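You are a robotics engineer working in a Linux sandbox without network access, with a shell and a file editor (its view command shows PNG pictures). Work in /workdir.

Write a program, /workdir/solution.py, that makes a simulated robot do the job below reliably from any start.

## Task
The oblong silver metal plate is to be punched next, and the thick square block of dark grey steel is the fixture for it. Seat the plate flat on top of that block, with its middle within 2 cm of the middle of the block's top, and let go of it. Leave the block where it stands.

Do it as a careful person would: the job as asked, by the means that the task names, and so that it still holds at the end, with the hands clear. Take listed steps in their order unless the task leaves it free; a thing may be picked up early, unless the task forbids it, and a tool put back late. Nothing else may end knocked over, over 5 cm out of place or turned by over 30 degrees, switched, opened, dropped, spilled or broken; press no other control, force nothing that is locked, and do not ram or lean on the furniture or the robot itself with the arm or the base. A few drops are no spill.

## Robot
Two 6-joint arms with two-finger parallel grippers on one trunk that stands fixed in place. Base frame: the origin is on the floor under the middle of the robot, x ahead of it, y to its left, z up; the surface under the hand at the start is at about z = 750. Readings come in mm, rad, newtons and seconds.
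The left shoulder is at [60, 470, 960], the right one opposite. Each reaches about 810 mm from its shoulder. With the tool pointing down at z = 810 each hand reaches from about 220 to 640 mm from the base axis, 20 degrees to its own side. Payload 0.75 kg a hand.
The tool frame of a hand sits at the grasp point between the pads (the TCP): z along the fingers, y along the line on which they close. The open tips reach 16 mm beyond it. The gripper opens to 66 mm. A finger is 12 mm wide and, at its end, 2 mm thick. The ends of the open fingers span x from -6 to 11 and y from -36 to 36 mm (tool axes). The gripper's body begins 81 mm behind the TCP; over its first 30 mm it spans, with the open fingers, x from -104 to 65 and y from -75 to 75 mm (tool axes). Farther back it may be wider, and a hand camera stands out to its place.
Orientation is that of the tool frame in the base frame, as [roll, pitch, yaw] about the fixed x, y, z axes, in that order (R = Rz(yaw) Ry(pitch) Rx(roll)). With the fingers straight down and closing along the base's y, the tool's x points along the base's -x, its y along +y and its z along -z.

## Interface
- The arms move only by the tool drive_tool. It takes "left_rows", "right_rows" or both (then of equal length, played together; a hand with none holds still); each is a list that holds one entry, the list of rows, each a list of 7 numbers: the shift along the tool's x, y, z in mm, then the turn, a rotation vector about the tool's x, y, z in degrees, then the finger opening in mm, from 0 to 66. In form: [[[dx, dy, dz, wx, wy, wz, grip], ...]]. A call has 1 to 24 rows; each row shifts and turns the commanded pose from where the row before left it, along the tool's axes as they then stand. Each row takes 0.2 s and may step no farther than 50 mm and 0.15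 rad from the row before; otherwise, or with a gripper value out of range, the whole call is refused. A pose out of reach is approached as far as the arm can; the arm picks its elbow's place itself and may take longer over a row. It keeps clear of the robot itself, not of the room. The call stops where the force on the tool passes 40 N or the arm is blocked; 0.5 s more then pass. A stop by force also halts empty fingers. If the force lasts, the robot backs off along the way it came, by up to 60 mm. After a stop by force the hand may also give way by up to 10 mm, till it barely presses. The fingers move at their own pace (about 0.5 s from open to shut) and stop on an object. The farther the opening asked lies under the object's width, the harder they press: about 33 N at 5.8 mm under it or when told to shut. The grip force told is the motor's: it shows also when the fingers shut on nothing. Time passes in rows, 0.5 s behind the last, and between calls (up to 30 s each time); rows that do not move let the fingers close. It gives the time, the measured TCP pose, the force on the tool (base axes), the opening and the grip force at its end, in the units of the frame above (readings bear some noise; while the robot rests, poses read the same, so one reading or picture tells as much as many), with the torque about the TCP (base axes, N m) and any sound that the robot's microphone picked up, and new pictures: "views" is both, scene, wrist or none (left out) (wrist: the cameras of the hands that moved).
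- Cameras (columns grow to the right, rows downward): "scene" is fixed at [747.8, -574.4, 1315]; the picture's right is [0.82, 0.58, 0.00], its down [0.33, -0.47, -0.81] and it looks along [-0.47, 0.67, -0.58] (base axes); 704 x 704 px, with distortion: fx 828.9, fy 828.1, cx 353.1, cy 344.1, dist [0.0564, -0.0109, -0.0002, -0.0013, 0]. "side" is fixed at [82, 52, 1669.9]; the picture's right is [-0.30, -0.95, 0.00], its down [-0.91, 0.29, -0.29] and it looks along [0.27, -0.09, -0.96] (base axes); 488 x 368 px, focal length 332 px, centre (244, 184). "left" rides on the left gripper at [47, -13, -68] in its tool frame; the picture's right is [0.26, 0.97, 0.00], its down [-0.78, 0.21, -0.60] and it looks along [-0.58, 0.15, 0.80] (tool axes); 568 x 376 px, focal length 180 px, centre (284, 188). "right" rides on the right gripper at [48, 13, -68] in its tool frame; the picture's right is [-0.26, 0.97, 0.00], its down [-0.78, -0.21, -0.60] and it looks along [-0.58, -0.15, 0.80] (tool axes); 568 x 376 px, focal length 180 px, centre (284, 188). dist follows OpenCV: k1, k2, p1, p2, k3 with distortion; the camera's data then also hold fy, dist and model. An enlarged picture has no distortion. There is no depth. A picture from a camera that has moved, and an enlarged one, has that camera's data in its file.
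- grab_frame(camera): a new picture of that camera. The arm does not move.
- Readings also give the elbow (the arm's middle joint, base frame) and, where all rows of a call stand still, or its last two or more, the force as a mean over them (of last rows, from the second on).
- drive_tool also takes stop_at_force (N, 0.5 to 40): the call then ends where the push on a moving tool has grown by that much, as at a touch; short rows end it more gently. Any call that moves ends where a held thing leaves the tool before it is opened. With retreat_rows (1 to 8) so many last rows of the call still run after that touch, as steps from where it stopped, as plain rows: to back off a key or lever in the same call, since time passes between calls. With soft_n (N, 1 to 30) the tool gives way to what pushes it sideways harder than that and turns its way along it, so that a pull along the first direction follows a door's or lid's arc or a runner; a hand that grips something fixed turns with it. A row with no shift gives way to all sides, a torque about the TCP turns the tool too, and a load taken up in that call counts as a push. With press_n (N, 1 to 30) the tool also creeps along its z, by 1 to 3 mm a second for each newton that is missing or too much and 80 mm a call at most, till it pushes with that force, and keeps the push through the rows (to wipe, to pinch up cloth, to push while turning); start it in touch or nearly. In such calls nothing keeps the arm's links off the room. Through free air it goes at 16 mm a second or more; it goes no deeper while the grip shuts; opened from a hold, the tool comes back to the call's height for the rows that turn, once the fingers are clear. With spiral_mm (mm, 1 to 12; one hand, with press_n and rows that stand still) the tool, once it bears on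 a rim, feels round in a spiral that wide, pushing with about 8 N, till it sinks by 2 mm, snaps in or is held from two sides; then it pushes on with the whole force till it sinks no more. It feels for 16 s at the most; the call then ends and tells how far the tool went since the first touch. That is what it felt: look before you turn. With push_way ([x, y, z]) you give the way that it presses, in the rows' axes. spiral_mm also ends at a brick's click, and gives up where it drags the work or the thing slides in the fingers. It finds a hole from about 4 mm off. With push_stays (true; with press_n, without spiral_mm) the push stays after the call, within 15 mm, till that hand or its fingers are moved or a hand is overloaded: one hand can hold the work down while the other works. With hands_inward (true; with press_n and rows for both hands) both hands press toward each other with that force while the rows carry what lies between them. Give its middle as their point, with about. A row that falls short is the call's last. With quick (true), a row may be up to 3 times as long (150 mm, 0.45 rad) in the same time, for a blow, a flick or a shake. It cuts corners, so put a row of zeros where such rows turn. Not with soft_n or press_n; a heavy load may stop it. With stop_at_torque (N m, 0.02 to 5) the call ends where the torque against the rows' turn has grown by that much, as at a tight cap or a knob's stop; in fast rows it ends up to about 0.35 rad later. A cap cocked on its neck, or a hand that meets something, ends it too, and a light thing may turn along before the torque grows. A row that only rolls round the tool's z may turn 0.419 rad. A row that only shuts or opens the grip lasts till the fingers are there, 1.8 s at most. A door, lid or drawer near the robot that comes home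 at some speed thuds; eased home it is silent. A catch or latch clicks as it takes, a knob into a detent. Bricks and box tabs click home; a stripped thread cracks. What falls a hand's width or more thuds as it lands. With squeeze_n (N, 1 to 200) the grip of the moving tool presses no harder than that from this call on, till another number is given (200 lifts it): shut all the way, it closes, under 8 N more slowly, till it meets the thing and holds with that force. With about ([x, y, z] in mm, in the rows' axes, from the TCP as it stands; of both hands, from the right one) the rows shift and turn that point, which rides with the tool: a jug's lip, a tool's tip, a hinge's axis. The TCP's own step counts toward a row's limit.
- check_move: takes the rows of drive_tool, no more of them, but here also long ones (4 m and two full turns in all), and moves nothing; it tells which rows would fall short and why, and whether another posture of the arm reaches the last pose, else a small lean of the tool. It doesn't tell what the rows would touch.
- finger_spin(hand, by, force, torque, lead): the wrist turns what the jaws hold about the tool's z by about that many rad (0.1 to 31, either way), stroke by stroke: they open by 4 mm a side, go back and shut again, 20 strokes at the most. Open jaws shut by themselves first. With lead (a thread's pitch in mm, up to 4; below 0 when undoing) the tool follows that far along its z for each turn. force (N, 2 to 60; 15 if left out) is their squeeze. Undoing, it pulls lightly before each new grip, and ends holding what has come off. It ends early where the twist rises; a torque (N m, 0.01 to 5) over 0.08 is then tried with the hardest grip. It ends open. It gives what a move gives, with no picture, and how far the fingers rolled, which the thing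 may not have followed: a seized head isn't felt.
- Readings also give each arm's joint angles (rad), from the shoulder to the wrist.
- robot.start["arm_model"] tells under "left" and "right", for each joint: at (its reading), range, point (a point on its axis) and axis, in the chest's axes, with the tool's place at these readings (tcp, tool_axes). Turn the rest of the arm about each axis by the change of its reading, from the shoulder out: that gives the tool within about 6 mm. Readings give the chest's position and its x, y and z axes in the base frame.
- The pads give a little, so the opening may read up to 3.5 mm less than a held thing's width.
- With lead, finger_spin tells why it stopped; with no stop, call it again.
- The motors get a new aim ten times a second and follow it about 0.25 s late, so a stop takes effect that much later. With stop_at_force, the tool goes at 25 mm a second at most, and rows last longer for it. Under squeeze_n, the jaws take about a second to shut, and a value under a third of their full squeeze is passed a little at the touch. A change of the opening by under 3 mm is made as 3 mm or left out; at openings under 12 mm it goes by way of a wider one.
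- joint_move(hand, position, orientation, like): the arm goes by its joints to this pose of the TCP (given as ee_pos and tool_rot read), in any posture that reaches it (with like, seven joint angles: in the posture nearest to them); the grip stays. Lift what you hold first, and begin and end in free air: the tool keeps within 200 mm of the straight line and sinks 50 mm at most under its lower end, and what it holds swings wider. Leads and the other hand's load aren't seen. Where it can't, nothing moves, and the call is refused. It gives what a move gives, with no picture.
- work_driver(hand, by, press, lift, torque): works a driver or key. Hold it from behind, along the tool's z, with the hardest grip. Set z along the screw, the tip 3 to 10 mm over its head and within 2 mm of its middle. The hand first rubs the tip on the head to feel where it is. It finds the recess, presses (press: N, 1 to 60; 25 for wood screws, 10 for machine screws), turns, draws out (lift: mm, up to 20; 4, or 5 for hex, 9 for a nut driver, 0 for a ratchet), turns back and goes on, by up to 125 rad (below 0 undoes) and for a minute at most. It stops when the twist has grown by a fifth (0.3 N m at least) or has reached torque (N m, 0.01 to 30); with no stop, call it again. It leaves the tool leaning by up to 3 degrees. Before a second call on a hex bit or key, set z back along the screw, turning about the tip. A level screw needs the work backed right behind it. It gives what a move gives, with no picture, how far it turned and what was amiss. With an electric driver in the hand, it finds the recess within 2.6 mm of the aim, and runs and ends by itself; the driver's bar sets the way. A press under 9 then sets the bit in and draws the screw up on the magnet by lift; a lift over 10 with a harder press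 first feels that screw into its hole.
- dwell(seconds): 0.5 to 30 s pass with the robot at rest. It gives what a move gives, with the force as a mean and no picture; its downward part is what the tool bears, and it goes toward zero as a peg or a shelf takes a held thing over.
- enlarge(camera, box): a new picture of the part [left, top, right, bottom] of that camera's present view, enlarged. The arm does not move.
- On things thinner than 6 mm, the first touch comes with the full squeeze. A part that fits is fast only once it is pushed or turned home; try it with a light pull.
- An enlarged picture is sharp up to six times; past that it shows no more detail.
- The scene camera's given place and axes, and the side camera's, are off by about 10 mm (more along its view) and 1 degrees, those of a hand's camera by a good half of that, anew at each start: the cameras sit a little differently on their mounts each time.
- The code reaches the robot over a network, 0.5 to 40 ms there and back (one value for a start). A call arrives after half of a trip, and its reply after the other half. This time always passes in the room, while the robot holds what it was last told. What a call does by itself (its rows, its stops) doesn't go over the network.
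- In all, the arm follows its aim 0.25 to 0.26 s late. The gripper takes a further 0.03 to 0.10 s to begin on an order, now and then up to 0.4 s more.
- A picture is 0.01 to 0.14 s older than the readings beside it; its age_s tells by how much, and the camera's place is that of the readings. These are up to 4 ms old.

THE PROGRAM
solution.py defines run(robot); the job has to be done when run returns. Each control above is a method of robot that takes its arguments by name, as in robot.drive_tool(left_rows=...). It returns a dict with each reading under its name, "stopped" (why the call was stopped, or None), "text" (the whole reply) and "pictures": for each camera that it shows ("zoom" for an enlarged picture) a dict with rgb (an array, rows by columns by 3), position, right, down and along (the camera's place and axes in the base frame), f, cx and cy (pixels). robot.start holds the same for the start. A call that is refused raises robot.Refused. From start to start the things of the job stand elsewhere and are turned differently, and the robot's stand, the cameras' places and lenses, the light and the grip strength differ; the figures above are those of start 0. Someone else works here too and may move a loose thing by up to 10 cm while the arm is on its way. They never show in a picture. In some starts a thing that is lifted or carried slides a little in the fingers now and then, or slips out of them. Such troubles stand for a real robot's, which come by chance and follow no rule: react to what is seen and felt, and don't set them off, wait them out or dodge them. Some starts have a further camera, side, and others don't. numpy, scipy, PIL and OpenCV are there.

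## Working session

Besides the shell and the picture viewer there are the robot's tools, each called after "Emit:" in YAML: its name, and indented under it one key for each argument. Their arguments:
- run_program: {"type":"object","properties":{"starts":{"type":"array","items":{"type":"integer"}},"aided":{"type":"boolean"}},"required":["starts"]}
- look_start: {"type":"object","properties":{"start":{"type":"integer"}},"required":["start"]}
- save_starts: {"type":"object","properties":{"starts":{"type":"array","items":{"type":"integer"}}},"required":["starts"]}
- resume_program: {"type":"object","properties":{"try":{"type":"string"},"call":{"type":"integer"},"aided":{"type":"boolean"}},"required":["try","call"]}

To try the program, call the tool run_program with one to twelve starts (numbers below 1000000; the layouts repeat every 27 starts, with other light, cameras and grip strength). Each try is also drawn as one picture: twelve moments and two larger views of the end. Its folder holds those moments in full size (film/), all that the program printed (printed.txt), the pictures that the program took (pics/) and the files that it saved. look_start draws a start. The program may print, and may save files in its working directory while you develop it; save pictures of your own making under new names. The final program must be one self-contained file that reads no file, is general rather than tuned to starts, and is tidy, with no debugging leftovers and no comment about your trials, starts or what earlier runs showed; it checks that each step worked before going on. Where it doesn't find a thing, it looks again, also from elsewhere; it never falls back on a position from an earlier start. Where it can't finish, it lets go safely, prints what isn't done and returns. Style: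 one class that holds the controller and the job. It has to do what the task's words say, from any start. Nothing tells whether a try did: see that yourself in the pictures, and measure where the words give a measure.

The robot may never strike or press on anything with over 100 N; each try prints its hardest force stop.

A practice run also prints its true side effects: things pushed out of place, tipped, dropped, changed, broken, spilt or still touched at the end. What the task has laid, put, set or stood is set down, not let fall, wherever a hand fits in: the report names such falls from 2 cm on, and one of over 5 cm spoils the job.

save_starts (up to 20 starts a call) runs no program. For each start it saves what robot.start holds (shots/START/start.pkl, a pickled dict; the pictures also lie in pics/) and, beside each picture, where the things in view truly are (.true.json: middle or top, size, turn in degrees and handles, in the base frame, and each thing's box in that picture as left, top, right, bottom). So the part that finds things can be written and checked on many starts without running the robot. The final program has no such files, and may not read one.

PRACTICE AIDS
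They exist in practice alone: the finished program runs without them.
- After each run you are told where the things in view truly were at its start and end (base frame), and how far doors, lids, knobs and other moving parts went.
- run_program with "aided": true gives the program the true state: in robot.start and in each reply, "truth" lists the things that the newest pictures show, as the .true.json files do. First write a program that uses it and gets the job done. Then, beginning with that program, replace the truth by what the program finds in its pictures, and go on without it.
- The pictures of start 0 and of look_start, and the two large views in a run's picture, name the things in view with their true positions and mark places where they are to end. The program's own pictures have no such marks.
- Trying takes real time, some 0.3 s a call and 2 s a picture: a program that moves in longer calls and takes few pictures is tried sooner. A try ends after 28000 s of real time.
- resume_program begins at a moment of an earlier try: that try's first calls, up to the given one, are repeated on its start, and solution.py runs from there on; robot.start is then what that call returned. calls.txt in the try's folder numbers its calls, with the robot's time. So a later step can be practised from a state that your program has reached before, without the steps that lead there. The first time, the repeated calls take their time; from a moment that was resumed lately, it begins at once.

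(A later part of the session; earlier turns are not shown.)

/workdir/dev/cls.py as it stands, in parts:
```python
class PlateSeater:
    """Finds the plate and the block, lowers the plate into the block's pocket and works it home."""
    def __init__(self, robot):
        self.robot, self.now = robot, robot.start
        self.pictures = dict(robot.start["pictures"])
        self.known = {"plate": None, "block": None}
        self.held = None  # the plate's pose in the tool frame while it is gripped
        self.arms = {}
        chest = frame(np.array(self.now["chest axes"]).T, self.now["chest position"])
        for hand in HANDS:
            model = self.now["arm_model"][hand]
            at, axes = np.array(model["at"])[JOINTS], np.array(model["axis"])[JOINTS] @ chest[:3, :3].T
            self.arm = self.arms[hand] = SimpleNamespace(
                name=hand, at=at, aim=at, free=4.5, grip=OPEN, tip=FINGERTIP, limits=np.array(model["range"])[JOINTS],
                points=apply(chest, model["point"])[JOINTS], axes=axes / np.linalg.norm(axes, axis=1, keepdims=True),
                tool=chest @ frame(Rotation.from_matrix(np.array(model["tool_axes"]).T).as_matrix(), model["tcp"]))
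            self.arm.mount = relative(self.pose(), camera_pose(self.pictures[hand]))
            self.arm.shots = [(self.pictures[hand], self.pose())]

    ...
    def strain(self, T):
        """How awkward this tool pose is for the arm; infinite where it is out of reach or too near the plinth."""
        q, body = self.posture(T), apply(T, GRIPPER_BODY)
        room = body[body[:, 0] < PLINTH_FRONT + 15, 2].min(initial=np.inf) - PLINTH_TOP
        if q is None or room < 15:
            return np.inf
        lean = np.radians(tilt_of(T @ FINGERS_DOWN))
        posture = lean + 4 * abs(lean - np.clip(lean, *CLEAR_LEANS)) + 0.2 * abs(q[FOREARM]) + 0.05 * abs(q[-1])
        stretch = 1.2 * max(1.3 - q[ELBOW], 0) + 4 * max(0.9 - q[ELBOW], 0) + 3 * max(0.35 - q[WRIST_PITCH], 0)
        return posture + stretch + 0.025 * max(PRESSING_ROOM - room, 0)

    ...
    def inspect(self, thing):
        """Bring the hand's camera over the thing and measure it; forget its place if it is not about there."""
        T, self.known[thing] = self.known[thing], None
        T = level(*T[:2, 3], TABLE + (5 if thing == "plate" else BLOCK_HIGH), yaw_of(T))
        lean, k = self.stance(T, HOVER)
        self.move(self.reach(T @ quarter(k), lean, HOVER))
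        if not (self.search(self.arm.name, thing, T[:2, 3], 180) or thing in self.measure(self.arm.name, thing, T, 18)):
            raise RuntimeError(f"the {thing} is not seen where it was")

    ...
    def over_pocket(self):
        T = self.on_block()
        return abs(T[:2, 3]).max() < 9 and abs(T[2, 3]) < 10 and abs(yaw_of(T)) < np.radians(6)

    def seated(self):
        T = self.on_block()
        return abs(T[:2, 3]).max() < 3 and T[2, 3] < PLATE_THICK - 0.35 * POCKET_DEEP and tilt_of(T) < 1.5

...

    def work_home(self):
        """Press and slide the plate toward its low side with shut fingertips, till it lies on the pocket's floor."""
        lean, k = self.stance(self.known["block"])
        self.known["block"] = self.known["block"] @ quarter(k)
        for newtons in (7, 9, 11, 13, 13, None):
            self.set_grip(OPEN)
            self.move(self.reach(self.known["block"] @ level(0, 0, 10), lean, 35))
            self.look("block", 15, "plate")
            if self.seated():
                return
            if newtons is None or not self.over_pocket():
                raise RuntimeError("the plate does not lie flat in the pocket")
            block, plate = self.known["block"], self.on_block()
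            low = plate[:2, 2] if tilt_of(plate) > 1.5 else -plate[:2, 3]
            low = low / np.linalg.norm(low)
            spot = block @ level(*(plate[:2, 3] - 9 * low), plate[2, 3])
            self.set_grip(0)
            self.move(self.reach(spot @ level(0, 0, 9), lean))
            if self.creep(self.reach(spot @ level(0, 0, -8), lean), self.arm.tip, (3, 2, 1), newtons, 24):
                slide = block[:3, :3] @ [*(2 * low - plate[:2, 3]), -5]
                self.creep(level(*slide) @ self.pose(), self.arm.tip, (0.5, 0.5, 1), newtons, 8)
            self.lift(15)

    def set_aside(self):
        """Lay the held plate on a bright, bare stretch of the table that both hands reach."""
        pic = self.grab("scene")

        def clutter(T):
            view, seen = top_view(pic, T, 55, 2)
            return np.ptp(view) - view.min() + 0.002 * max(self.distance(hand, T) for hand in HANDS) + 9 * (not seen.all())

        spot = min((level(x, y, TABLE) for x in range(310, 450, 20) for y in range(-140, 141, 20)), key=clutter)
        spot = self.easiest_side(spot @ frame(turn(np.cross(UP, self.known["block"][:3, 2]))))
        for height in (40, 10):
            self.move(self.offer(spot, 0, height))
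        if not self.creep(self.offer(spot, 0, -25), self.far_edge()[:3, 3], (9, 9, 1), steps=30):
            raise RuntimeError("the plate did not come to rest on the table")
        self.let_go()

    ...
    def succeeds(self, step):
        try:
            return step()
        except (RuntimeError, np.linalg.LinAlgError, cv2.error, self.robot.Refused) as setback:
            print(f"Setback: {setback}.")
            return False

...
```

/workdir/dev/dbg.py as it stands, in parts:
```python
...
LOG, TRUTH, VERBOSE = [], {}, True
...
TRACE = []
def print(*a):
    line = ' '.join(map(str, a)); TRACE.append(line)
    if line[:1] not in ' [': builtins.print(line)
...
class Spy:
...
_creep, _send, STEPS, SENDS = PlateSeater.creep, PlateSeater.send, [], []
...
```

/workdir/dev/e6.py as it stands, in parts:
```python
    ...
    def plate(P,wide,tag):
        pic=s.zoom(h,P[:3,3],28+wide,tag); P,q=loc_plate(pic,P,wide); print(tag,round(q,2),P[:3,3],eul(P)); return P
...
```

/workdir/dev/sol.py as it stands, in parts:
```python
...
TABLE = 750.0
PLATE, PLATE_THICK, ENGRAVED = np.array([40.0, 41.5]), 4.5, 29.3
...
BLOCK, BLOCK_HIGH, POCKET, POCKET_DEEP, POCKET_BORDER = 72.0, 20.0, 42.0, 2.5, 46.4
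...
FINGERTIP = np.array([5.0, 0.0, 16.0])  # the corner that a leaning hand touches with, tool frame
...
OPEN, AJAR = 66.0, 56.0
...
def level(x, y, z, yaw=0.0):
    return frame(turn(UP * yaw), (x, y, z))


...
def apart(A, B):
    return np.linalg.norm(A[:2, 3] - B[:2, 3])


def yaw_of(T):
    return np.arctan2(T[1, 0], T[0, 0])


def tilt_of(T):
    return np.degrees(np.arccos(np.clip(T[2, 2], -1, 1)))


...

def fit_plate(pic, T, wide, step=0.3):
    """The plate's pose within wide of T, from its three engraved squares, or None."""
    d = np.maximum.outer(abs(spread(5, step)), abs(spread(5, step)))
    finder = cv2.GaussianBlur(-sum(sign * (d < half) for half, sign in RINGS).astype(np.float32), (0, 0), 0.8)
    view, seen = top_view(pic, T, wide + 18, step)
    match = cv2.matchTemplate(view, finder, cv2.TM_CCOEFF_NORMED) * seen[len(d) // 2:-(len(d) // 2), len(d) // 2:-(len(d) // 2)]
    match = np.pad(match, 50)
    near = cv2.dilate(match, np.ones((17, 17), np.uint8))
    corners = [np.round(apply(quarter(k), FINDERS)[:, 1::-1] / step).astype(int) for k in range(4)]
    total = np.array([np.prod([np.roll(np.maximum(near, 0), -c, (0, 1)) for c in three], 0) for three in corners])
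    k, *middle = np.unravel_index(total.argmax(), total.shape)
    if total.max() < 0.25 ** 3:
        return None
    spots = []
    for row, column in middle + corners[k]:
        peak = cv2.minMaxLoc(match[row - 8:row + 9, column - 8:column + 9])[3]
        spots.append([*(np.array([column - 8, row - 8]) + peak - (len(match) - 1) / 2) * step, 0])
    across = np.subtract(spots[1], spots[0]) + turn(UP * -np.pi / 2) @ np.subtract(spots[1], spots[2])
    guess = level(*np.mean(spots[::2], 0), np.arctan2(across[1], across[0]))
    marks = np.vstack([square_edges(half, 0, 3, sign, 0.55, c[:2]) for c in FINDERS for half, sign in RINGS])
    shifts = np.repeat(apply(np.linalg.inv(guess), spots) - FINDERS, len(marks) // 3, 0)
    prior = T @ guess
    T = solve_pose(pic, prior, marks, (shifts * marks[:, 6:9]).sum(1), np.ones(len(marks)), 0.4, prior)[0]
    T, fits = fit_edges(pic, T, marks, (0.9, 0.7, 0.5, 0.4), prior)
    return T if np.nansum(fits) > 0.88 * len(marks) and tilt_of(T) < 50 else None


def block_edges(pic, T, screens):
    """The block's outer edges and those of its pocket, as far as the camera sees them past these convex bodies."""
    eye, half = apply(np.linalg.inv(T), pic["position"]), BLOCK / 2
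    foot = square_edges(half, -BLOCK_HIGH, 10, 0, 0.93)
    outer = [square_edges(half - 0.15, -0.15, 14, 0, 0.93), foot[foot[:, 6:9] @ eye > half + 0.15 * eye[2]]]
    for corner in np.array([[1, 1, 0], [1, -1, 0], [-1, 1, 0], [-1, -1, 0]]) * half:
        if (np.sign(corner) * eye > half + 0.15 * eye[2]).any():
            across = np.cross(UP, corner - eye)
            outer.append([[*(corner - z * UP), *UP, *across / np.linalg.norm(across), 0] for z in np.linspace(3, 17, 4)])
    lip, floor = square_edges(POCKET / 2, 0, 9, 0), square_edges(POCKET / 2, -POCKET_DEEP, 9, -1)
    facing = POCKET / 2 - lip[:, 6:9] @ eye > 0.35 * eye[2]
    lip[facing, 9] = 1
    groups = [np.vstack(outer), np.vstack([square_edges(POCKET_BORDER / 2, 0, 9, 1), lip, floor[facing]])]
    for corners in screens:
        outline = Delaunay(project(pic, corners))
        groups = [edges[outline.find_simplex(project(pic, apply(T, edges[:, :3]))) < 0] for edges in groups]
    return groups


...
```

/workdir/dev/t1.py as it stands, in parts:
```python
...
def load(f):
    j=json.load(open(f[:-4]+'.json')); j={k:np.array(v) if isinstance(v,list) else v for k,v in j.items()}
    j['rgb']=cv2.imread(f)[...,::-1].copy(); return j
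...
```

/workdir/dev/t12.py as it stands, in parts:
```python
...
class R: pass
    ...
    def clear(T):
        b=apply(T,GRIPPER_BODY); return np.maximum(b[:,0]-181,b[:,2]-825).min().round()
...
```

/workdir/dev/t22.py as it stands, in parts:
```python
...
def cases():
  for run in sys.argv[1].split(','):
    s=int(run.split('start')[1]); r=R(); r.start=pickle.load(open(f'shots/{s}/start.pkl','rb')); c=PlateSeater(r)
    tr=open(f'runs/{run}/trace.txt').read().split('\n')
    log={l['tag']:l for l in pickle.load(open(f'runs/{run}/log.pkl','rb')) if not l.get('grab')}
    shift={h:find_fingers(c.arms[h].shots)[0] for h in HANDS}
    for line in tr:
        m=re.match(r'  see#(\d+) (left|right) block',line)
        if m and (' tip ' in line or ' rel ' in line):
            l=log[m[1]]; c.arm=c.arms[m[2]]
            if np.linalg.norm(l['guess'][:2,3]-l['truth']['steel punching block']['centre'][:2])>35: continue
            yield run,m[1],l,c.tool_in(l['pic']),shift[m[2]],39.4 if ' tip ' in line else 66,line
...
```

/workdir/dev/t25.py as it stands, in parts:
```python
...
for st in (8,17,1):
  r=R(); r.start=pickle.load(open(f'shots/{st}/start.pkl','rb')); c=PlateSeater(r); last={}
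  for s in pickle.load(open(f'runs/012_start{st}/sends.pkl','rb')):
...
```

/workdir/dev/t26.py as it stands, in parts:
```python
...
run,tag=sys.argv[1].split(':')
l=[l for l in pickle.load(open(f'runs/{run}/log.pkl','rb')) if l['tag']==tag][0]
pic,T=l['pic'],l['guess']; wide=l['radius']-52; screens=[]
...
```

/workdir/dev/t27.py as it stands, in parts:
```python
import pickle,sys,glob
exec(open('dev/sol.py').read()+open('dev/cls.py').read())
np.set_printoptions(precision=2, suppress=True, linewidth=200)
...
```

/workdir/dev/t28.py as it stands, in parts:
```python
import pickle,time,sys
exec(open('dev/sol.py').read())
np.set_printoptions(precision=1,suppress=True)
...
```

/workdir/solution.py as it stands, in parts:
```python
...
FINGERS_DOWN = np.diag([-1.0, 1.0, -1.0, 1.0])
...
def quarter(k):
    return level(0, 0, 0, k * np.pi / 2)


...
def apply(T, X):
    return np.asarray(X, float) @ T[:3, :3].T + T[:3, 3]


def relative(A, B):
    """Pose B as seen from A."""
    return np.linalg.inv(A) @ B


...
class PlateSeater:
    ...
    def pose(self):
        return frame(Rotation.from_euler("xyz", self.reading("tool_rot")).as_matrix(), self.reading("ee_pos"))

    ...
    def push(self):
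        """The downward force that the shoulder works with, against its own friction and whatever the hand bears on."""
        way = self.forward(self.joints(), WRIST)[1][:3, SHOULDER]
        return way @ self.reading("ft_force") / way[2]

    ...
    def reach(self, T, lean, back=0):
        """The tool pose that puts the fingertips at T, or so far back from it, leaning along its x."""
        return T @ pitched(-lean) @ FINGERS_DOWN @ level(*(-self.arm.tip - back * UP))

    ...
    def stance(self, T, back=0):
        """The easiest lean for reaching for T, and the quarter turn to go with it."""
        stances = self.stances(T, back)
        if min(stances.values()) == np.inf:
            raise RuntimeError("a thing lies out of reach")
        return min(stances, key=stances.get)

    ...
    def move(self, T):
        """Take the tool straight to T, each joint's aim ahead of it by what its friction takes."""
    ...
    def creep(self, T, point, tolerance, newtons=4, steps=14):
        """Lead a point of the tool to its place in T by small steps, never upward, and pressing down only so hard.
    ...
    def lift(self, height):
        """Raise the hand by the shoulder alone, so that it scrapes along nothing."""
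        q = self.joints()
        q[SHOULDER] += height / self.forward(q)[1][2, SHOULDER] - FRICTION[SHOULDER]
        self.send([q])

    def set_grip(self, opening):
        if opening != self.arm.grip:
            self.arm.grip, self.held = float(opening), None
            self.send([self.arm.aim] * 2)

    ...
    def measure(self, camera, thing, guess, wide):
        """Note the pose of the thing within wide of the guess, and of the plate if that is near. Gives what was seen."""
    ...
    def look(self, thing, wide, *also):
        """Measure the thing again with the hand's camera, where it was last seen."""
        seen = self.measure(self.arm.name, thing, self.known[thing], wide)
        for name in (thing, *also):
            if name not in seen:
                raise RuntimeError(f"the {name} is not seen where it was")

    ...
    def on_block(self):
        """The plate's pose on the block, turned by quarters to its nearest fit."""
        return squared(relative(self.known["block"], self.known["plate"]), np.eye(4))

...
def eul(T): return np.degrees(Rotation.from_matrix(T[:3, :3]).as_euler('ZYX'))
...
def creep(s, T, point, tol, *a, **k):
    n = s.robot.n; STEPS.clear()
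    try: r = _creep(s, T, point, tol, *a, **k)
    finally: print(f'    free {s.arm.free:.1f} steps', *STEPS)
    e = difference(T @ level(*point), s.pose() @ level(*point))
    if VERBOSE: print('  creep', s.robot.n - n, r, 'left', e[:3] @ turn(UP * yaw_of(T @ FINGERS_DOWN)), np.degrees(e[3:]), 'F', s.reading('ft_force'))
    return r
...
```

View /workdir/dev/m1.png

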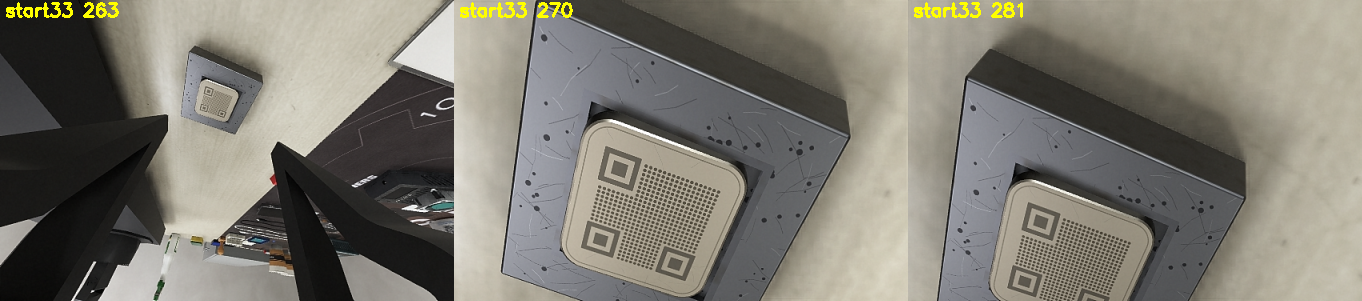

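```bash
cd /workdir && python3 - <<'E'
s=open('dev/sol.py').read()
s=s.replace('''def fit_plate(pic, T, wide, step=0.3):
    """The plate's pose within wide of T, from its three engraved squares, or None."""''','''def fit_finders(pic, T, wide, step=0.3):
    """The plate's pose within wide of T, from its three engraved squares, or None."""''')
s=s.replace('''def block_edges(''','''def fit_plate(pic, T, wide):
    """The plate's pose within wide of T or of a place somewhat nearer to the camera or farther from it, or None."""
    poses = (fit_finders(pic, level(*nearer * (pic["position"] - T[:3, 3])) @ T, wide) for nearer in (0, 0.15, -0.17))
    return next((pose for pose in poses if pose is not None), None)


def block_edges(''',1)
open('dev/sol.py','w').write(s)
s=open('dev/cls.py').read()
s=s.replace('''        T, self.known[thing] = self.known[thing], None
        T = level(*T[:2, 3], TABLE + (5 if thing == "plate" else BLOCK_HIGH), yaw_of(T))
''','''        T = self.known[thing]
        T = level(*T[:2, 3], TABLE + (BLOCK_HIGH if apart(T, self.known["block"]) < 45 else 5), yaw_of(T))
        self.known[thing] = None
''')
s=s.replace("posture = lean + 4","bend = lean + 4").replace("return posture + stretch","return bend + stretch")
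s=s.replace("for newtons in (7, 9, 11, 13, 13, None):","for newtons in (5, 6, 7, 9, 11, None):")
s=s.replace("slide = block[:3, :3] @ [*(2 * low - plate[:2, 3]), -5]","slide = block[:3, :3] @ [*(5 * low - plate[:2, 3]), -5]")
s=s.replace("self.arm.tip, (0.5, 0.5, 1), newtons, 8)","self.arm.tip, (1, 1, 1), newtons, 20)")
open('dev/cls.py','w').write(s)
E
cat > dev/mkresume.py <<'E'
# usage: mkresume.py run:tag ...  (tag = a work_home look; resume at call tag-1)
import sys,pickle,base64,re,numpy as np
states={}
for a in sys.argv[1:]:
    run,tag=a.split(':'); st=int(run.split('start')[1])
    S=pickle.load(open(f'shots/{st}/start.pkl','rb'))
    S={k:v for k,v in S.items() if k!='truth'}
    S['pictures']={c:dict(p,rgb=p['rgb'].shape) for c,p in S['pictures'].items()}
    e=[e for e in pickle.load(open(f'runs/{run}/log.pkl','rb')) if e['tag']==tag][0]
    sends=[s for s in pickle.load(open(f'runs/{run}/sends.pkl','rb')) if s['n']<int(tag)]
    tr=open(f'runs/{run}/trace.txt').read(); tr=tr[:tr.index(f'see#{tag} ')]
    tip=np.array(re.findall(r'fingers \[([^\]]*)\]',tr)[-1].split(),float)
    states[a]=dict(start=S,known=e['known'],arm=sends[-1]['arm'],aims={s['arm']:s['aim'] for s in sends},tip=tip,pos=sends[-1]['T'][:3,3])
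src=open('dev/sol.py').read()+open('dev/cls.py').read()+open('dev/dbg.py').read()
src+=f'''
import base64
STATES=pickle.loads(base64.b64decode({base64.b64encode(pickle.dumps(states))!r}))
def run(robot):
    st=min(STATES.values(),key=lambda s:np.linalg.norm(s['pos']-robot.start[s['arm']+'_ee_pos']))
    S=st['start']
    for p in S['pictures'].values(): p['rgb']=np.zeros(p['rgb'],np.uint8)
    c=PlateSeater(SimpleNamespace(start=S)); c.robot=spy=Spy(robot); c.now=robot.start; c.known=st['known']
    for h,a in st['aims'].items(): c.arms[h].aim=a
    c.arm=c.arms[st['arm']]; c.arm.tip=FINGERTIP+st['tip']
    try: c.succeeds(c.work_home)
    finally:
        pickle.dump(LOG, open('log.pkl', 'wb')); pickle.dump(SENDS, open('sends.pkl', 'wb')); open('trace.txt', 'w').write('\\n'.join(TRACE) + '\\n')
        for l in TRACE:
            if 'see#' in l: builtins.print(l[l.find('rel'):])
            if '  creep' in l: builtins.print(l[:60])
'''
open('solution.py','w').write(src)
E
python3 dev/mkresume.py 019_start33:106 019_start32:103 016_start25:124 016_start15:136 015_start19:67 && ls -la solution.py
```

```text
-rw-r--r-- 1 agent agent 85370 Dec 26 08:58 solution.py
```

Emit:
resume_program:
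  try: "019_start33"
  call: 105
  aided: true

```text
start 33: the program ran to its end; ended at 162 s after 76 calls; force stops 0; side effects: none; picture: runs/020_start33/film.png
truly, at the start (base frame, mm): oblong blank backup plate middle [583.0, -98.0, 753.0], turned 143.0 degrees; punching block seat top [290.0, 101.0, 767.0], turned 174.0 degrees; spray bottle middle [210.0, -825.0, 885.0], turned -90.0 degrees; sponge middle [340.0, -825.0, 766.0]; rubber stamp middle [460.0, -680.0, 790.0], turned -90.0 degrees; steel punching block middle [290.0, 101.0, 760.0], turned 84.0 degrees; laminated guide board middle [507.0, 280.0, 752.0], turned 180.0 degrees; ink pad middle [463.0, -815.0, 759.0], turned -90.0 degrees; chip card reader middle [500.0, -566.0, 771.0], turned -180.0 degrees; red display wedge middle [444.0, -35.0, 759.0], turned -180.0 degrees; ink pad lid middle [537.0, -815.0, 753.0], turned to 180.0 degrees (shut 0.0, open 180.0); grey node computer middle [637.0, 293.0, 772.0], turned 178.0 degrees; voucher card middle [615.0, -710.0, 751.0], turned -180.0 degrees; cased miner middle [640.0, 38.0, 772.0], turned -165.0 degrees; cased miner fan middle [661.0, 45.0, 784.0], turned to 0.0 degrees (shut 0.0, open 360.0); white charging plug middle [511.0, -485.0, 754.0], turned 90.0 degrees
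truly, at the end (base frame, mm): oblong blank backup plate middle [290.0, 101.0, 770.0], turned 174.0 degrees; punching block seat top [290.0, 101.0, 767.0], turned 174.0 degrees; steel punching block middle [290.0, 101.0, 760.0], turned 84.0 degrees; red display wedge middle [444.0, -35.0, 759.0], turned -180.0 degrees; automatic centre punch middle [533.0, 545.0, 758.0], turned 180.0 degrees; laminated guide board middle [507.0, 280.0, 752.0], turned 180.0 degrees; orange opening pick middle [527.0, -154.0, 751.0], turned 176.0 degrees; spare washer middle [609.0, 584.0, 754.0], turned -95.0 degrees; grey plate tray middle [640.0, 485.0, 757.0], turned 180.0 degrees; clear usb dongle middle [558.0, -127.0, 755.0], turned 69.0 degrees; spare washer middle [609.0, 616.0, 754.0], turned -146.0 degrees; black touchscreen wallet middle [516.0, -187.0, 756.0], turned -169.0 degrees; microfibre cloth middle [316.0, 719.0, 753.0], its own corners [[145.0, 883.0, 753.0], [154.0, 559.0, 754.0], [477.0, 562.0, 754.0], [468.0, 885.0, 755.0]], 100% lying open; cased miner middle [640.0, 38.0, 772.0], turned -165.0 degrees; spare washer middle [640.0, 584.0, 754.0], turned -112.0 degrees; yellow washer tray middle [640.0, 600.0, 757.0], turned -180.0 degrees
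truly, parts that move: ink pad lid turns from 0 (shut) to 180 (open) degrees: 180 at the start, 180 to 180 on the way, 180 at the end; cased miner fan turns from 0 (shut) to 360 (open) degrees: 0 at the start, 0 to 0 on the way, 0 at the end; wallet on key slides from 0 (shut) to 1 (open) mm: -0 at the start, -0 to -0 on the way, -0 at the end; wallet ok key slides from 0 (shut) to 1 (open) mm: -0 at the start, -0 to -0 on the way, -0 at the end; wallet f key slides from 0 (shut) to 1 (open) mm: -0 at the start, -0 to -0 on the way, -0 at the end; wallet down key slides from 0 (shut) to 1 (open) mm: -0 at the start, -0 to -0 on the way, -0 at the end; wallet delete key slides from 0 (shut) to 1 (open) mm: -0 at the start, -0 to -0 on the way, -0 at the end; wallet e key slides from 0 (shut) to 1 (open) mm: -0 at the start, -0 to -0 on the way, -0 at the end
rel [0.1 1.4 2.9] [-0.  -0.5  3.4] TRUE [288.0, 101.0, 771.0] 174.0 4 B [290.0, 101.0] 84.0
  creep 18 True left [ -1.5   0.1 -10.3] [-0.3  0.3  0. ] F 
  creep 7 True left [ 0.9 -0.8 -4.9] [0.3 0.3 0. ] F [-2.9, 
rel [0.2 0.9 3.1] [-0.2  0.4  3.7] TRUE [289.0, 101.0, 771.0] 174.0 4 B [290.0, 101.0] 84.0
  creep 24 True left [-0.7  0.4 -9.6] [-0.1 -0.   0. ] F [2.
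  creep 13 True left [-0.  -0.5 -3.7] [-0.4 -0.   0.1] F [-8
rel [ 0.3 -1.   1.8] [0.  0.3 0.4] TRUE [290.0, 101.0, 770.0] 174.0 0 B [290.0, 101.0] 84.0
```

Emit:
resume_program:
  try: "019_start32"
  call: 102
  aided: true

```text
start 32: the program ran to its end; ended at 217 s after 153 calls; force stops 0; side effects: none; picture: runs/021_start32/film.png
truly, at the start (base frame, mm): oblong blank backup plate middle [633.0, -148.0, 753.0], turned 143.0 degrees; punching block seat top [309.0, 83.0, 767.0], turned 70.0 degrees; steel punching block middle [309.0, 83.0, 760.0], turned -20.0 degrees; touchscreen wallet side button middle [531.0, -207.0, 757.0], slid to -0.0 (shut 0.0, open 0.0); red display wedge middle [494.0, -85.0, 759.0], turned 180.0 degrees; black touchscreen wallet middle [566.0, -237.0, 756.0], turned -169.0 degrees; orange opening pick middle [577.0, -204.0, 751.0], turned 176.0 degrees; round power plug middle [559.0, -335.0, 755.0], turned 90.0 degrees; clear usb dongle middle [608.0, -177.0, 755.0], turned 68.0 degrees; laminated guide board middle [557.0, 230.0, 752.0], turned 180.0 degrees; handwritten note card middle [645.0, -229.0, 751.0], turned -176.0 degrees
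truly, at the end (base frame, mm): oblong blank backup plate middle [309.0, 81.0, 771.0], turned 160.0 degrees; punching block seat top [309.0, 83.0, 767.0], turned 70.0 degrees; steel punching block middle [309.0, 83.0, 760.0], turned -20.0 degrees; red display wedge middle [494.0, -85.0, 759.0], turned 180.0 degrees; automatic centre punch middle [583.0, 495.0, 758.0], turned 180.0 degrees; laminated guide board middle [557.0, 230.0, 752.0], turned 180.0 degrees; microfibre cloth middle [366.0, 669.0, 753.0], its own corners [[195.0, 833.0, 753.0], [204.0, 509.0, 754.0], [527.0, 512.0, 754.0], [518.0, 835.0, 755.0]], 100% lying open; touchscreen wallet side button middle [531.0, -207.0, 757.0], slid to -0.0 (shut 0.0, open 0.0); spare washer middle [659.0, 534.0, 754.0], turned -95.0 degrees; spare washer middle [659.0, 566.0, 754.0], turned -146.0 degrees; grey plate tray middle [690.0, 435.0, 757.0], turned 180.0 degrees; yellow washer tray middle [690.0, 550.0, 757.0], turned 180.0 degrees; orange opening pick middle [577.0, -204.0, 751.0], turned 176.0 degrees; clear usb dongle middle [608.0, -177.0, 755.0], turned 68.0 degrees; cased miner middle [690.0, -12.0, 772.0], turned -165.0 degrees; black touchscreen wallet middle [566.0, -237.0, 756.0], turned -169.0 degrees
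truly, parts that move: touchscreen wallet side button slides from 0 (shut) to 0 (open) mm: -0 at the start, -0 to -0 on the way, -0 at the end; cased miner fan turns from 0 (shut) to 360 (open) degrees: 0 at the start, 0 to 0 on the way, 0 at the end; wallet on key slides from 0 (shut) to 1 (open) mm: -0 at the start, -0 to -0 on the way, -0 at the end; wallet ok key slides from 0 (shut) to 1 (open) mm: -0 at the start, -0 to -0 on the way, -0 at the end; wallet down key slides from 0 (shut) to 1 (open) mm: -0 at the start, -0 to -0 on the way, -0 at the end; wallet f key slides from 0 (shut) to 1 (open) mm: -0 at the start, -0 to -0 on the way, -0 at the end; wallet delete key slides from 0 (shut) to 1 (open) mm: -0 at the start, -0 to -0 on the way, -0 at the end; wallet up key slides from 0 (shut) to 1 (open) mm: -0 at the start, -0 to -0 on the way, -0 at the end
Setback: the plate does not lie flat in the pocket.
rel [-0.9 -0.3  3.5] [-0.4  3.9 -0. ] TRUE [309.0, 82.0, 771.0] 159.0 4 B [309.0, 83.0] -20.0
  creep 12 True left [ -0.6  -0.1 -10.1] [-0.   0.2 -0.3] F 
  creep 5 True left [-1.   0.2 -4.5] [-1.2  0.5  0.1] F [-8.
rel [ 0.2 -0.1  3.5] [-0.1  3.8  0. ] TRUE [309.0, 83.0, 771.0] 160.0 3 B [309.0, 83.0] -20.0
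  creep 19 True left [-0.8  0.1 -9.9] [-0.1  0.1 -0.1] F [7.
  creep 5 True left [ 0.5  0.  -4.8] [-0.5  0.4  0. ] F [-5.
rel [ 0.  -0.2  3.1] [-0.   3.7  0.1] TRUE [309.0, 83.0, 771.0] 160.0 3 B [309.0, 83.0] -20.0
  creep 20 True left [-1.1 -0.2 -9.7] [-0.1  0.   0.1] F [5.
  creep 5 True left [ 0.5 -0.2 -4.8] [-0.7  0.4  0. ] F [-6.
rel [-0.8  0.7  3.4] [-0.3  3.8 -0.1] TRUE [308.0, 82.0, 771.0] 159.0 4 B [309.0, 83.0] -20.0
  creep 22 True left [-0.7 -0.4 -9.5] [ 0.   0.1 -0.1] F [3.
  creep 6 True left [ 0.8  1.  -4.9] [-0.7  0.4 -0. ] F [-9.
rel [-1.5  0.2  3.4] [ 0.1  4.  -0.1] TRUE [308.0, 81.0, 771.0] 160.0 4 B [309.0, 83.0] -20.0
  creep 21 True left [-1.3 -0.1 -9.9] [-0.2  0.4  0.1] F [5.
  creep 6 True left [ 0.9  0.7 -4.4] [-0.8  0.5 -0. ] F [-7.
rel [-1.5 -0.1  3.4] [ 0.1  3.9 -0.2] TRUE [309.0, 81.0, 771.0] 160.0 4 B [309.0, 83.0] -20.0
```

```bash
cd /workdir && python3 dev/mkresume.py 019_start32:103 && cat >> solution.py <<'E'
_run=run
def run(robot):
    def probe(s,label):
        known=dict(s.known); seen=s.measure(s.arm.name,'block',known['block'],8); TRACE.pop()
        tip=apply(s.pose(),s.arm.tip)
        line=f"{label} read {apply(np.linalg.inv(known['block']),tip)}"
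        if 'block' in seen: line+=f" true {apply(np.linalg.inv(seen['block']),tip)} pitch {eul(relative(seen['block'],s.pose()@FINGERS_DOWN))[1]:.1f}"
        if len(seen)==2: line+=f" plate {s.on_block()[:3,3]} {eul(s.on_block())}"
        builtins.print(line,f'push {s.push():.1f}'); s.known=known
    def work(s):
        lean,k=s.stance(s.known['block']); s.known['block']=s.known['block']@quarter(k)
        s.look('block',15,'plate'); block,plate=s.known['block'],s.on_block()
        low=plate[:2,2]/np.linalg.norm(plate[:2,2]); spot=block@level(*(plate[:2,3]-9*low),plate[2,3])
        s.set_grip(0); s.move(s.reach(spot@level(0,0,9),lean)); probe(s,'above')
        for i in range(6):
            s.creep(s.reach(spot@level(0,0,-8),lean),s.arm.tip,(3,2,1),6,3); probe(s,'press')
        T=level(*(block[:3,:3]@[*(14*low),-5]))@s.pose()
        for i in range(8):
            s.creep(T,s.arm.tip,(1,1,1),6,2); probe(s,'slide')
        s.lift(15); probe(s,'lift'); TRACE.clear()
    PlateSeater.work_home=work
    _run(robot)
E
```

```text
(no output)
```

Emit:
resume_program:
  try: "019_start32"
  call: 102
  aided: true

```text
start 32: the program ran to its end; ended at 124 s after 47 calls; force stops 0; side effects: none; picture: runs/022_start32/film.png
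truly, at the start (base frame, mm): oblong blank backup plate middle [633.0, -148.0, 753.0], turned 143.0 degrees; punching block seat top [309.0, 83.0, 767.0], turned 70.0 degrees; steel punching block middle [309.0, 83.0, 760.0], turned -20.0 degrees; touchscreen wallet side button middle [531.0, -207.0, 757.0], slid to -0.0 (shut 0.0, open 0.0); red display wedge middle [494.0, -85.0, 759.0], turned 180.0 degrees; black touchscreen wallet middle [566.0, -237.0, 756.0], turned -169.0 degrees; orange opening pick middle [577.0, -204.0, 751.0], turned 176.0 degrees; round power plug middle [559.0, -335.0, 755.0], turned 90.0 degrees; clear usb dongle middle [608.0, -177.0, 755.0], turned 68.0 degrees; laminated guide board middle [557.0, 230.0, 752.0], turned 180.0 degrees; handwritten note card middle [645.0, -229.0, 751.0], turned -176.0 degrees
truly, at the end (base frame, mm): oblong blank backup plate middle [309.0, 83.0, 771.0], turned 160.0 degrees; punching block seat top [309.0, 83.0, 767.0], turned 70.0 degrees; steel punching block middle [309.0, 83.0, 760.0], turned -20.0 degrees; red display wedge middle [494.0, -85.0, 759.0], turned 180.0 degrees; laminated guide board middle [557.0, 230.0, 752.0], turned 180.0 degrees; automatic centre punch middle [583.0, 495.0, 758.0], turned 180.0 degrees; microfibre cloth middle [366.0, 669.0, 753.0], its own corners [[195.0, 833.0, 753.0], [204.0, 509.0, 754.0], [527.0, 512.0, 754.0], [518.0, 835.0, 755.0]], 100% lying open; spare washer middle [659.0, 534.0, 754.0], turned -95.0 degrees; spare washer middle [659.0, 566.0, 754.0], turned -146.0 degrees; touchscreen wallet side button middle [531.0, -207.0, 757.0], slid to -0.0 (shut 0.0, open 0.0); grey plate tray middle [690.0, 435.0, 757.0], turned 180.0 degrees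; spare washer middle [690.0, 534.0, 754.0], turned -112.0 degrees; yellow washer tray middle [690.0, 550.0, 757.0], turned 180.0 degrees; spare washer middle [690.0, 566.0, 754.0], turned -163.0 degrees; cased miner middle [690.0, -12.0, 772.0], turned -165.0 degrees; orange opening pick middle [577.0, -204.0, 751.0], turned 176.0 degrees
truly, parts that move: touchscreen wallet side button slides from 0 (shut) to 0 (open) mm: -0 at the start, -0 to -0 on the way, -0 at the end
above read [-10.7  -0.8  12.4] true [-10.6   0.5  11.6] pitch -24.7 plate [-0.7 -0.7  3. ] [-0.2  4.   0.3] push 5.7
press read [-7.1  0.6 10.6] true [-6.7  1.9 10.5] pitch -25.4 plate [-0.7 -0.7  3.1] [-0.3  3.9  0.2] push 4.1
press read [-9.9  0.5  5.8] true [-9.8  2.6  5.2] pitch -24.6 push 6.1
press read [-8.1  0.1  5.7] true [-8.1  2.2  5.1] pitch -25.1 push 9.3
press read [-7.5 -0.   5.4] true [-7.3  2.1  4.9] pitch -25.2 push 11.4
press read [-9.   0.2  5.5] true [-8.8  2.2  4.8] pitch -24.6 push 9.9
press read [-9.   0.1  5.4] true [-8.9  2.2  4.7] pitch -24.7 push 12.0
slide read [-8.9  0.2  5.4] true [-9.3  2.6  4.5] pitch -25.6 push 14.6
slide read [-6.2  0.1  5.2] true [-6.   2.1  4.8] pitch -25.5 push 16.0
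slide read [-3.3  0.6  5. ] true [-3.4  2.5  4.7] pitch -25.9 plate [-1.1 -0.7  3.1] [-0.1  3.9  0.4] push 15.8
slide read [1.2 1.9 4.9] true [1.4 3.5 4.6] pitch -26.9 plate [ 0.  -0.2  3. ] [-0.1  3.7  0. ] push 15.3
slide read [3.9 2.2 4.3] true [4.3 3.8 4.2] pitch -27.2 plate [0.3 0.1 3.2] [-0.5  3.6 -0.4] push 13.9
slide read [3.9 2.2 4.3] true [4.3 3.8 4.2] pitch -27.3 plate [0.3 0.1 3.2] [-0.4  3.6 -0.4] push 13.9
slide read [3.9 2.2 4.3] true [4.1 3.8 4.7] pitch -27.4 plate [0.2 0.  3.6] [-0.   3.5  0.4] push 13.9
slide read [3.9 2.2 4.3] true [4.3 3.8 4.2] pitch -27.3 plate [0.4 0.1 3.2] [-0.4  3.6 -0.3] push 13.9
lift read [ 6.8  3.  12.7] true [ 7.1  3.9 12.7] pitch -28.0 plate [0.3 0.2 3.4] [-0.3  3.5 -0.3] push -7.3
```

```bash
cd /workdir && python3 - <<'E'
s=open('dev/cls.py').read()
a=s.index("    def work_home(self):"); b=s.index("    def set_aside(self):")
s=s[:a]+'''    def nudge(self, lean, newtons):
        """Push the plate toward its low side with shut fingertips: by its raised edge, or by its top if it is far off."""
        block, plate = self.known["block"], self.on_block()
        slope = plate[:2, 2] if tilt_of(plate) > 1.5 else -plate[:2, 3]
        way = np.sign(slope) * (abs(slope) == abs(slope).max())
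        short = -plate[:2, 3] @ way
        spot = block @ level(*(plate[:2, 3] - way * (PLATE[1] / 2 + 5) * (short < 4)), plate[2, 3])
        self.set_grip(0)
        self.move(self.reach(spot @ level(0, 0, 9), lean))
        if self.creep(self.reach(spot @ level(0, 0, -10), lean), self.arm.tip, (1.5, 1.5, 1), newtons, 24):
            slide = block[:3, :3] @ [*way * (short + 5), -5]
            self.creep(level(*slide) @ self.pose(), self.arm.tip, (1, 1, 1), newtons, 20)
        self.lift(15)

    def work_home(self):
        """Nudge the plate till it is seen to lie on the pocket's floor."""
        lean, k = self.stance(self.known["block"])
        self.known["block"] = self.known["block"] @ quarter(k)
        for newtons in (4, 5, 6, 8, 10, None):
            self.set_grip(OPEN)
            self.move(self.reach(self.known["block"] @ level(0, 0, 10), lean, 35))
            self.look("block", 15, "plate")
            if self.seated():
                return
            if newtons is None or not self.over_pocket():
                raise RuntimeError("the plate does not lie flat in the pocket")
            self.nudge(lean, newtons)

'''+s[b:]
open('dev/cls.py','w').write(s)
s=open('dev/mkresume.py').read()
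s=s.replace("builtins.print(l[l.find('rel'):])","builtins.print(l[l.find(' B '):l.find(' B ')+23],l[l.find('rel'):l.find('TRUE')])").replace("l[:60]","l[:42]")
open('dev/mkresume.py','w').write(s)
E
python3 dev/mkresume.py 019_start33:106 019_start32:103 016_start25:124 016_start15:136 015_start19:67
```

```text
(no output)
```

Emit:
resume_program:
  try: "019_start32"
  call: 102

```text
start 32: the program ran to its end; ended at 118 s after 29 calls; force stops 0; side effects: none; picture: runs/023_start32/film.png
truly, at the start (base frame, mm): oblong blank backup plate middle [633.0, -148.0, 753.0], turned 143.0 degrees; punching block seat top [309.0, 83.0, 767.0], turned 70.0 degrees; steel punching block middle [309.0, 83.0, 760.0], turned -20.0 degrees; touchscreen wallet side button middle [531.0, -207.0, 757.0], slid to -0.0 (shut 0.0, open 0.0); red display wedge middle [494.0, -85.0, 759.0], turned 180.0 degrees; black touchscreen wallet middle [566.0, -237.0, 756.0], turned -169.0 degrees; orange opening pick middle [577.0, -204.0, 751.0], turned 176.0 degrees; round power plug middle [559.0, -335.0, 755.0], turned 90.0 degrees; clear usb dongle middle [608.0, -177.0, 755.0], turned 68.0 degrees; laminated guide board middle [557.0, 230.0, 752.0], turned 180.0 degrees; handwritten note card middle [645.0, -229.0, 751.0], turned -176.0 degrees
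truly, at the end (base frame, mm): oblong blank backup plate middle [311.0, 87.0, 770.0], turned 159.0 degrees; punching block seat top [311.0, 87.0, 767.0], turned 69.0 degrees; steel punching block middle [311.0, 87.0, 760.0], turned -21.0 degrees; red display wedge middle [494.0, -85.0, 759.0], turned 180.0 degrees; automatic centre punch middle [583.0, 495.0, 758.0], turned 180.0 degrees; laminated guide board middle [557.0, 230.0, 752.0], turned 180.0 degrees; microfibre cloth middle [366.0, 669.0, 753.0], its own corners [[195.0, 833.0, 753.0], [204.0, 509.0, 754.0], [527.0, 512.0, 754.0], [518.0, 835.0, 755.0]], 100% lying open; touchscreen wallet side button middle [531.0, -207.0, 757.0], slid to -0.0 (shut 0.0, open 0.0); spare washer middle [659.0, 534.0, 754.0], turned -95.0 degrees; spare washer middle [659.0, 566.0, 754.0], turned -146.0 degrees; grey plate tray middle [690.0, 435.0, 757.0], turned 180.0 degrees; spare washer middle [690.0, 534.0, 754.0], turned -112.0 degrees; orange opening pick middle [577.0, -204.0, 751.0], turned 176.0 degrees; yellow washer tray middle [690.0, 550.0, 757.0], turned 180.0 degrees; spare washer middle [690.0, 566.0, 754.0], turned -163.0 degrees; clear usb dongle middle [608.0, -177.0, 755.0], turned 68.0 degrees
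truly, parts that move: touchscreen wallet side button slides from 0 (shut) to 0 (open) mm: -0 at the start, -0 to -0 on the way, -0 at the end
 B [314.7  73.7 772.8]  rel [-0.8 -0.3  3.5] [-0.4  3.8 -0.1]
  creep 16 True left [-0.8 -0.1 -8.4] [-0.
  creep 5 True left [ 0.5  0.1 -5.1] [-0.8
 B [316.9  77.7 773.1]  rel [ 0.2 -0.4  2. ] [-0.2  0.4 -0. ]
```

Emit:
resume_program:
  try: "019_start33"
  call: 105

```text
start 33: the program ran to its end; ended at 126 s after 31 calls; force stops 0; side effects: none; picture: runs/024_start33/film.png
truly, at the start (base frame, mm): oblong blank backup plate middle [583.0, -98.0, 753.0], turned 143.0 degrees; punching block seat top [290.0, 101.0, 767.0], turned 174.0 degrees; spray bottle middle [210.0, -825.0, 885.0], turned -90.0 degrees; sponge middle [340.0, -825.0, 766.0]; rubber stamp middle [460.0, -680.0, 790.0], turned -90.0 degrees; steel punching block middle [290.0, 101.0, 760.0], turned 84.0 degrees; laminated guide board middle [507.0, 280.0, 752.0], turned 180.0 degrees; ink pad middle [463.0, -815.0, 759.0], turned -90.0 degrees; chip card reader middle [500.0, -566.0, 771.0], turned -180.0 degrees; red display wedge middle [444.0, -35.0, 759.0], turned -180.0 degrees; ink pad lid middle [537.0, -815.0, 753.0], turned to 180.0 degrees (shut 0.0, open 180.0); grey node computer middle [637.0, 293.0, 772.0], turned 178.0 degrees; voucher card middle [615.0, -710.0, 751.0], turned -180.0 degrees; cased miner middle [640.0, 38.0, 772.0], turned -165.0 degrees; cased miner fan middle [661.0, 45.0, 784.0], turned to 0.0 degrees (shut 0.0, open 360.0); white charging plug middle [511.0, -485.0, 754.0], turned 90.0 degrees
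truly, at the end (base frame, mm): oblong blank backup plate middle [289.0, 101.0, 770.0], turned 174.0 degrees; punching block seat top [290.0, 101.0, 767.0], turned 174.0 degrees; steel punching block middle [290.0, 101.0, 760.0], turned 84.0 degrees; red display wedge middle [444.0, -35.0, 759.0], turned -180.0 degrees; automatic centre punch middle [533.0, 545.0, 758.0], turned 180.0 degrees; laminated guide board middle [507.0, 280.0, 752.0], turned 180.0 degrees; orange opening pick middle [527.0, -154.0, 751.0], turned 176.0 degrees; spare washer middle [609.0, 584.0, 754.0], turned -95.0 degrees; grey plate tray middle [640.0, 485.0, 757.0], turned 180.0 degrees; clear usb dongle middle [558.0, -127.0, 755.0], turned 69.0 degrees; spare washer middle [609.0, 616.0, 754.0], turned -146.0 degrees; black touchscreen wallet middle [516.0, -187.0, 756.0], turned -169.0 degrees; microfibre cloth middle [316.0, 719.0, 753.0], its own corners [[145.0, 883.0, 753.0], [154.0, 559.0, 754.0], [477.0, 562.0, 754.0], [468.0, 885.0, 755.0]], 100% lying open; cased miner middle [640.0, 38.0, 772.0], turned -165.0 degrees; spare washer middle [640.0, 584.0, 754.0], turned -112.0 degrees; yellow washer tray middle [640.0, 600.0, 757.0], turned -180.0 degrees
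truly, parts that move: ink pad lid turns from 0 (shut) to 180 (open) degrees: 180 at the start, 180 to 180 on the way, 180 at the end; cased miner fan turns from 0 (shut) to 360 (open) degrees: 0 at the start, 0 to 0 on the way, 0 at the end
 B [292.4  90.6 767.2]  rel [0.3 1.4 3.2] [-0.2  0.3  3.6]
  creep 16 True left [-0.7 -1.1 -7.1] [-0.
  creep 7 True left [-0.4  0.  -5.2] [-0.3
 B [292.3  90.8 767.1]  rel [0.3 0.7 1.9] [-0.1  0.4  0.1]
```

Emit:
resume_program:
  try: "016_start15"
  call: 135

```text
start 15: the program ran to its end; ended at 156 s after 25 calls; force stops 0; side effects: none; picture: runs/025_start15/film.png
truly, at the start (base frame, mm): oblong blank backup plate middle [583.0, -98.0, 753.0], turned 143.0 degrees; punching block seat top [242.0, 86.0, 767.0], turned 37.0 degrees; steel punching block middle [242.0, 86.0, 760.0], turned -53.0 degrees; black touchscreen wallet middle [516.0, -187.0, 756.0], turned -169.0 degrees; round power plug middle [509.0, -285.0, 755.0], turned 90.0 degrees; red display wedge middle [444.0, -35.0, 759.0], turned 180.0 degrees; orange opening pick middle [527.0, -154.0, 751.0], turned 176.0 degrees; clear usb dongle middle [558.0, -127.0, 755.0], turned 68.0 degrees; handwritten note card middle [595.0, -179.0, 751.0], turned -176.0 degrees; laminated guide board middle [507.0, 280.0, 752.0], turned 180.0 degrees; round power lead middle [622.0, -331.0, 753.0]; wallet down key middle [670.0, -200.0, 766.0], slid to -0.0 (shut 0.0, open 1.0); wallet ok key middle [670.0, -189.0, 766.0], slid to -0.0 (shut 0.0, open 1.0); wallet on key middle [669.0, -179.0, 766.0], slid to -0.0 (shut 0.0, open 1.0); cased miner middle [640.0, 38.0, 772.0], turned -165.0 degrees; wallet up key middle [681.0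, -199.0, 766.0], slid to -0.0 (shut 0.0, open 1.0)
truly, at the end (base frame, mm): oblong blank backup plate middle [242.0, 86.0, 770.0], turned -143.0 degrees; punching block seat top [242.0, 85.0, 767.0], turned 37.0 degrees; steel punching block middle [242.0, 85.0, 760.0], turned -53.0 degrees; red display wedge middle [444.0, -35.0, 759.0], turned 180.0 degrees; automatic centre punch middle [533.0, 545.0, 758.0], turned 180.0 degrees; laminated guide board middle [507.0, 280.0, 752.0], turned 180.0 degrees; spare washer middle [609.0, 584.0, 754.0], turned -95.0 degrees; grey plate tray middle [640.0, 485.0, 757.0], turned 180.0 degrees; microfibre cloth middle [316.0, 719.0, 753.0], its own corners [[145.0, 883.0, 753.0], [154.0, 559.0, 754.0], [477.0, 562.0, 754.0], [468.0, 885.0, 755.0]], 100% lying open; yellow washer tray middle [640.0, 600.0, 757.0], turned 180.0 degrees; orange opening pick middle [527.0, -154.0, 751.0], turned 176.0 degrees; grey node computer middle [637.0, 292.0, 772.0], turned 178.0 degrees; clear usb dongle middle [558.0, -127.0, 755.0], turned 68.0 degrees; black touchscreen wallet middle [516.0, -187.0, 756.0], turned -169.0 degrees; cased miner middle [640.0, 38.0, 772.0], turned -165.0 degrees; bench dust brush middle [735.0, 550.0, 766.0], turned -90.0 degrees
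truly, parts that move: wallet down key slides from 0 (shut) to 1 (open) mm: -0 at the start, -0 to -0 on the way, -0 at the end; wallet ok key slides from 0 (shut) to 1 (open) mm: -0 at the start, -0 to -0 on the way, -0 at the end; wallet on key slides from 0 (shut) to 1 (open) mm: -0 at the start, -0 to -0 on the way, -0 at the end; wallet up key slides from 0 (shut) to 1 (open) mm: -0 at the start, -0 to -0 on the way, -0 at the end; wallet f key slides from 0 (shut) to 1 (open) mm: -0 at the start, -0 to -0 on the way, -0 at the end; wallet delete key slides from 0 (shut) to 1 (open) mm: -0 at the start, -0 to -0 on the way, -0 at the end; wallet e key slides from 0 (shut) to 1 (open) mm: -0 at the start, -0 to -0 on the way, -0 at the end; wallet zero key slides from 0 (shut) to 1 (open) mm: -0 at the start, -0 to -0 on the way, -0 at the end
 B [246.5  83.7 773.3]  rel [ 0.4 -1.8  2.7] [ 0.1  0.1 -3.3]
  creep 6 True left [-0.4  0.3 -8.3] [ 0. 
  creep 11 True left [ 0.4 -0.4 -4.9] [ 1.
 B [245.8  83.1 772.9]  rel [ 0.3 -0.8  1.5] [0.1 0.1 0.3]
```

```bash
cd /workdir && python3 - <<'E'
s=open('dev/cls.py').read()
s=s.replace('''            slide = block[:3, :3] @ [*way * (short + 5), -5]
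''','''            play = 2.2 if way[0] > 0 else 4.5  # ahead of it, the leaning fingers' end already bears on the edge
            slide = block[:3, :3] @ [*way * (short + play), -5]
''')
open('dev/cls.py','w').write(s)
E
python3 dev/mkresume.py 019_start33:106 019_start32:103 016_start25:124 016_start15:136 015_start19:67
```

```text
(no output)
```

Emit:
resume_program:
  try: "019_start32"
  call: 102

```text
start 32: the program ran to its end; ended at 115 s after 25 calls; force stops 0; side effects: none; picture: runs/026_start32/film.png
truly, at the start (base frame, mm): oblong blank backup plate middle [633.0, -148.0, 753.0], turned 143.0 degrees; punching block seat top [309.0, 83.0, 767.0], turned 70.0 degrees; steel punching block middle [309.0, 83.0, 760.0], turned -20.0 degrees; touchscreen wallet side button middle [531.0, -207.0, 757.0], slid to -0.0 (shut 0.0, open 0.0); red display wedge middle [494.0, -85.0, 759.0], turned 180.0 degrees; black touchscreen wallet middle [566.0, -237.0, 756.0], turned -169.0 degrees; orange opening pick middle [577.0, -204.0, 751.0], turned 176.0 degrees; round power plug middle [559.0, -335.0, 755.0], turned 90.0 degrees; clear usb dongle middle [608.0, -177.0, 755.0], turned 68.0 degrees; laminated guide board middle [557.0, 230.0, 752.0], turned 180.0 degrees; handwritten note card middle [645.0, -229.0, 751.0], turned -176.0 degrees
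truly, at the end (base frame, mm): oblong blank backup plate middle [311.0, 85.0, 770.0], turned 160.0 degrees; punching block seat top [310.0, 85.0, 767.0], turned 70.0 degrees; steel punching block middle [310.0, 85.0, 760.0], turned -20.0 degrees; red display wedge middle [494.0, -85.0, 759.0], turned 180.0 degrees; automatic centre punch middle [583.0, 495.0, 758.0], turned 180.0 degrees; laminated guide board middle [557.0, 230.0, 752.0], turned 180.0 degrees; microfibre cloth middle [366.0, 669.0, 753.0], its own corners [[195.0, 833.0, 753.0], [204.0, 509.0, 754.0], [527.0, 512.0, 754.0], [518.0, 835.0, 755.0]], 100% lying open; touchscreen wallet side button middle [531.0, -207.0, 757.0], slid to -0.0 (shut 0.0, open 0.0); spare washer middle [659.0, 534.0, 754.0], turned -95.0 degrees; spare washer middle [659.0, 566.0, 754.0], turned -146.0 degrees; grey plate tray middle [690.0, 435.0, 757.0], turned 180.0 degrees; spare washer middle [690.0, 534.0, 754.0], turned -112.0 degrees; yellow washer tray middle [690.0, 550.0, 757.0], turned 180.0 degrees; orange opening pick middle [577.0, -204.0, 751.0], turned 176.0 degrees; spare washer middle [690.0, 566.0, 754.0], turned -163.0 degrees; clear usb dongle middle [608.0, -177.0, 755.0], turned 68.0 degrees
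truly, parts that move: touchscreen wallet side button slides from 0 (shut) to 0 (open) mm: -0 at the start, -0 to -0 on the way, -0 at the end
 B [314.7  73.7 772.8]  rel [-0.8 -0.3  3.5] [-0.4  3.8 -0.1]
  creep 10 True left [ -0.4  -0.6 -10.5] [
  creep 7 True left [ 0.   0.7 -2.7] [-0.4
 B [316.6  75.  772.5]  rel [ 0.1 -0.6  2.1] [-0.1  0.4 -0. ]
```

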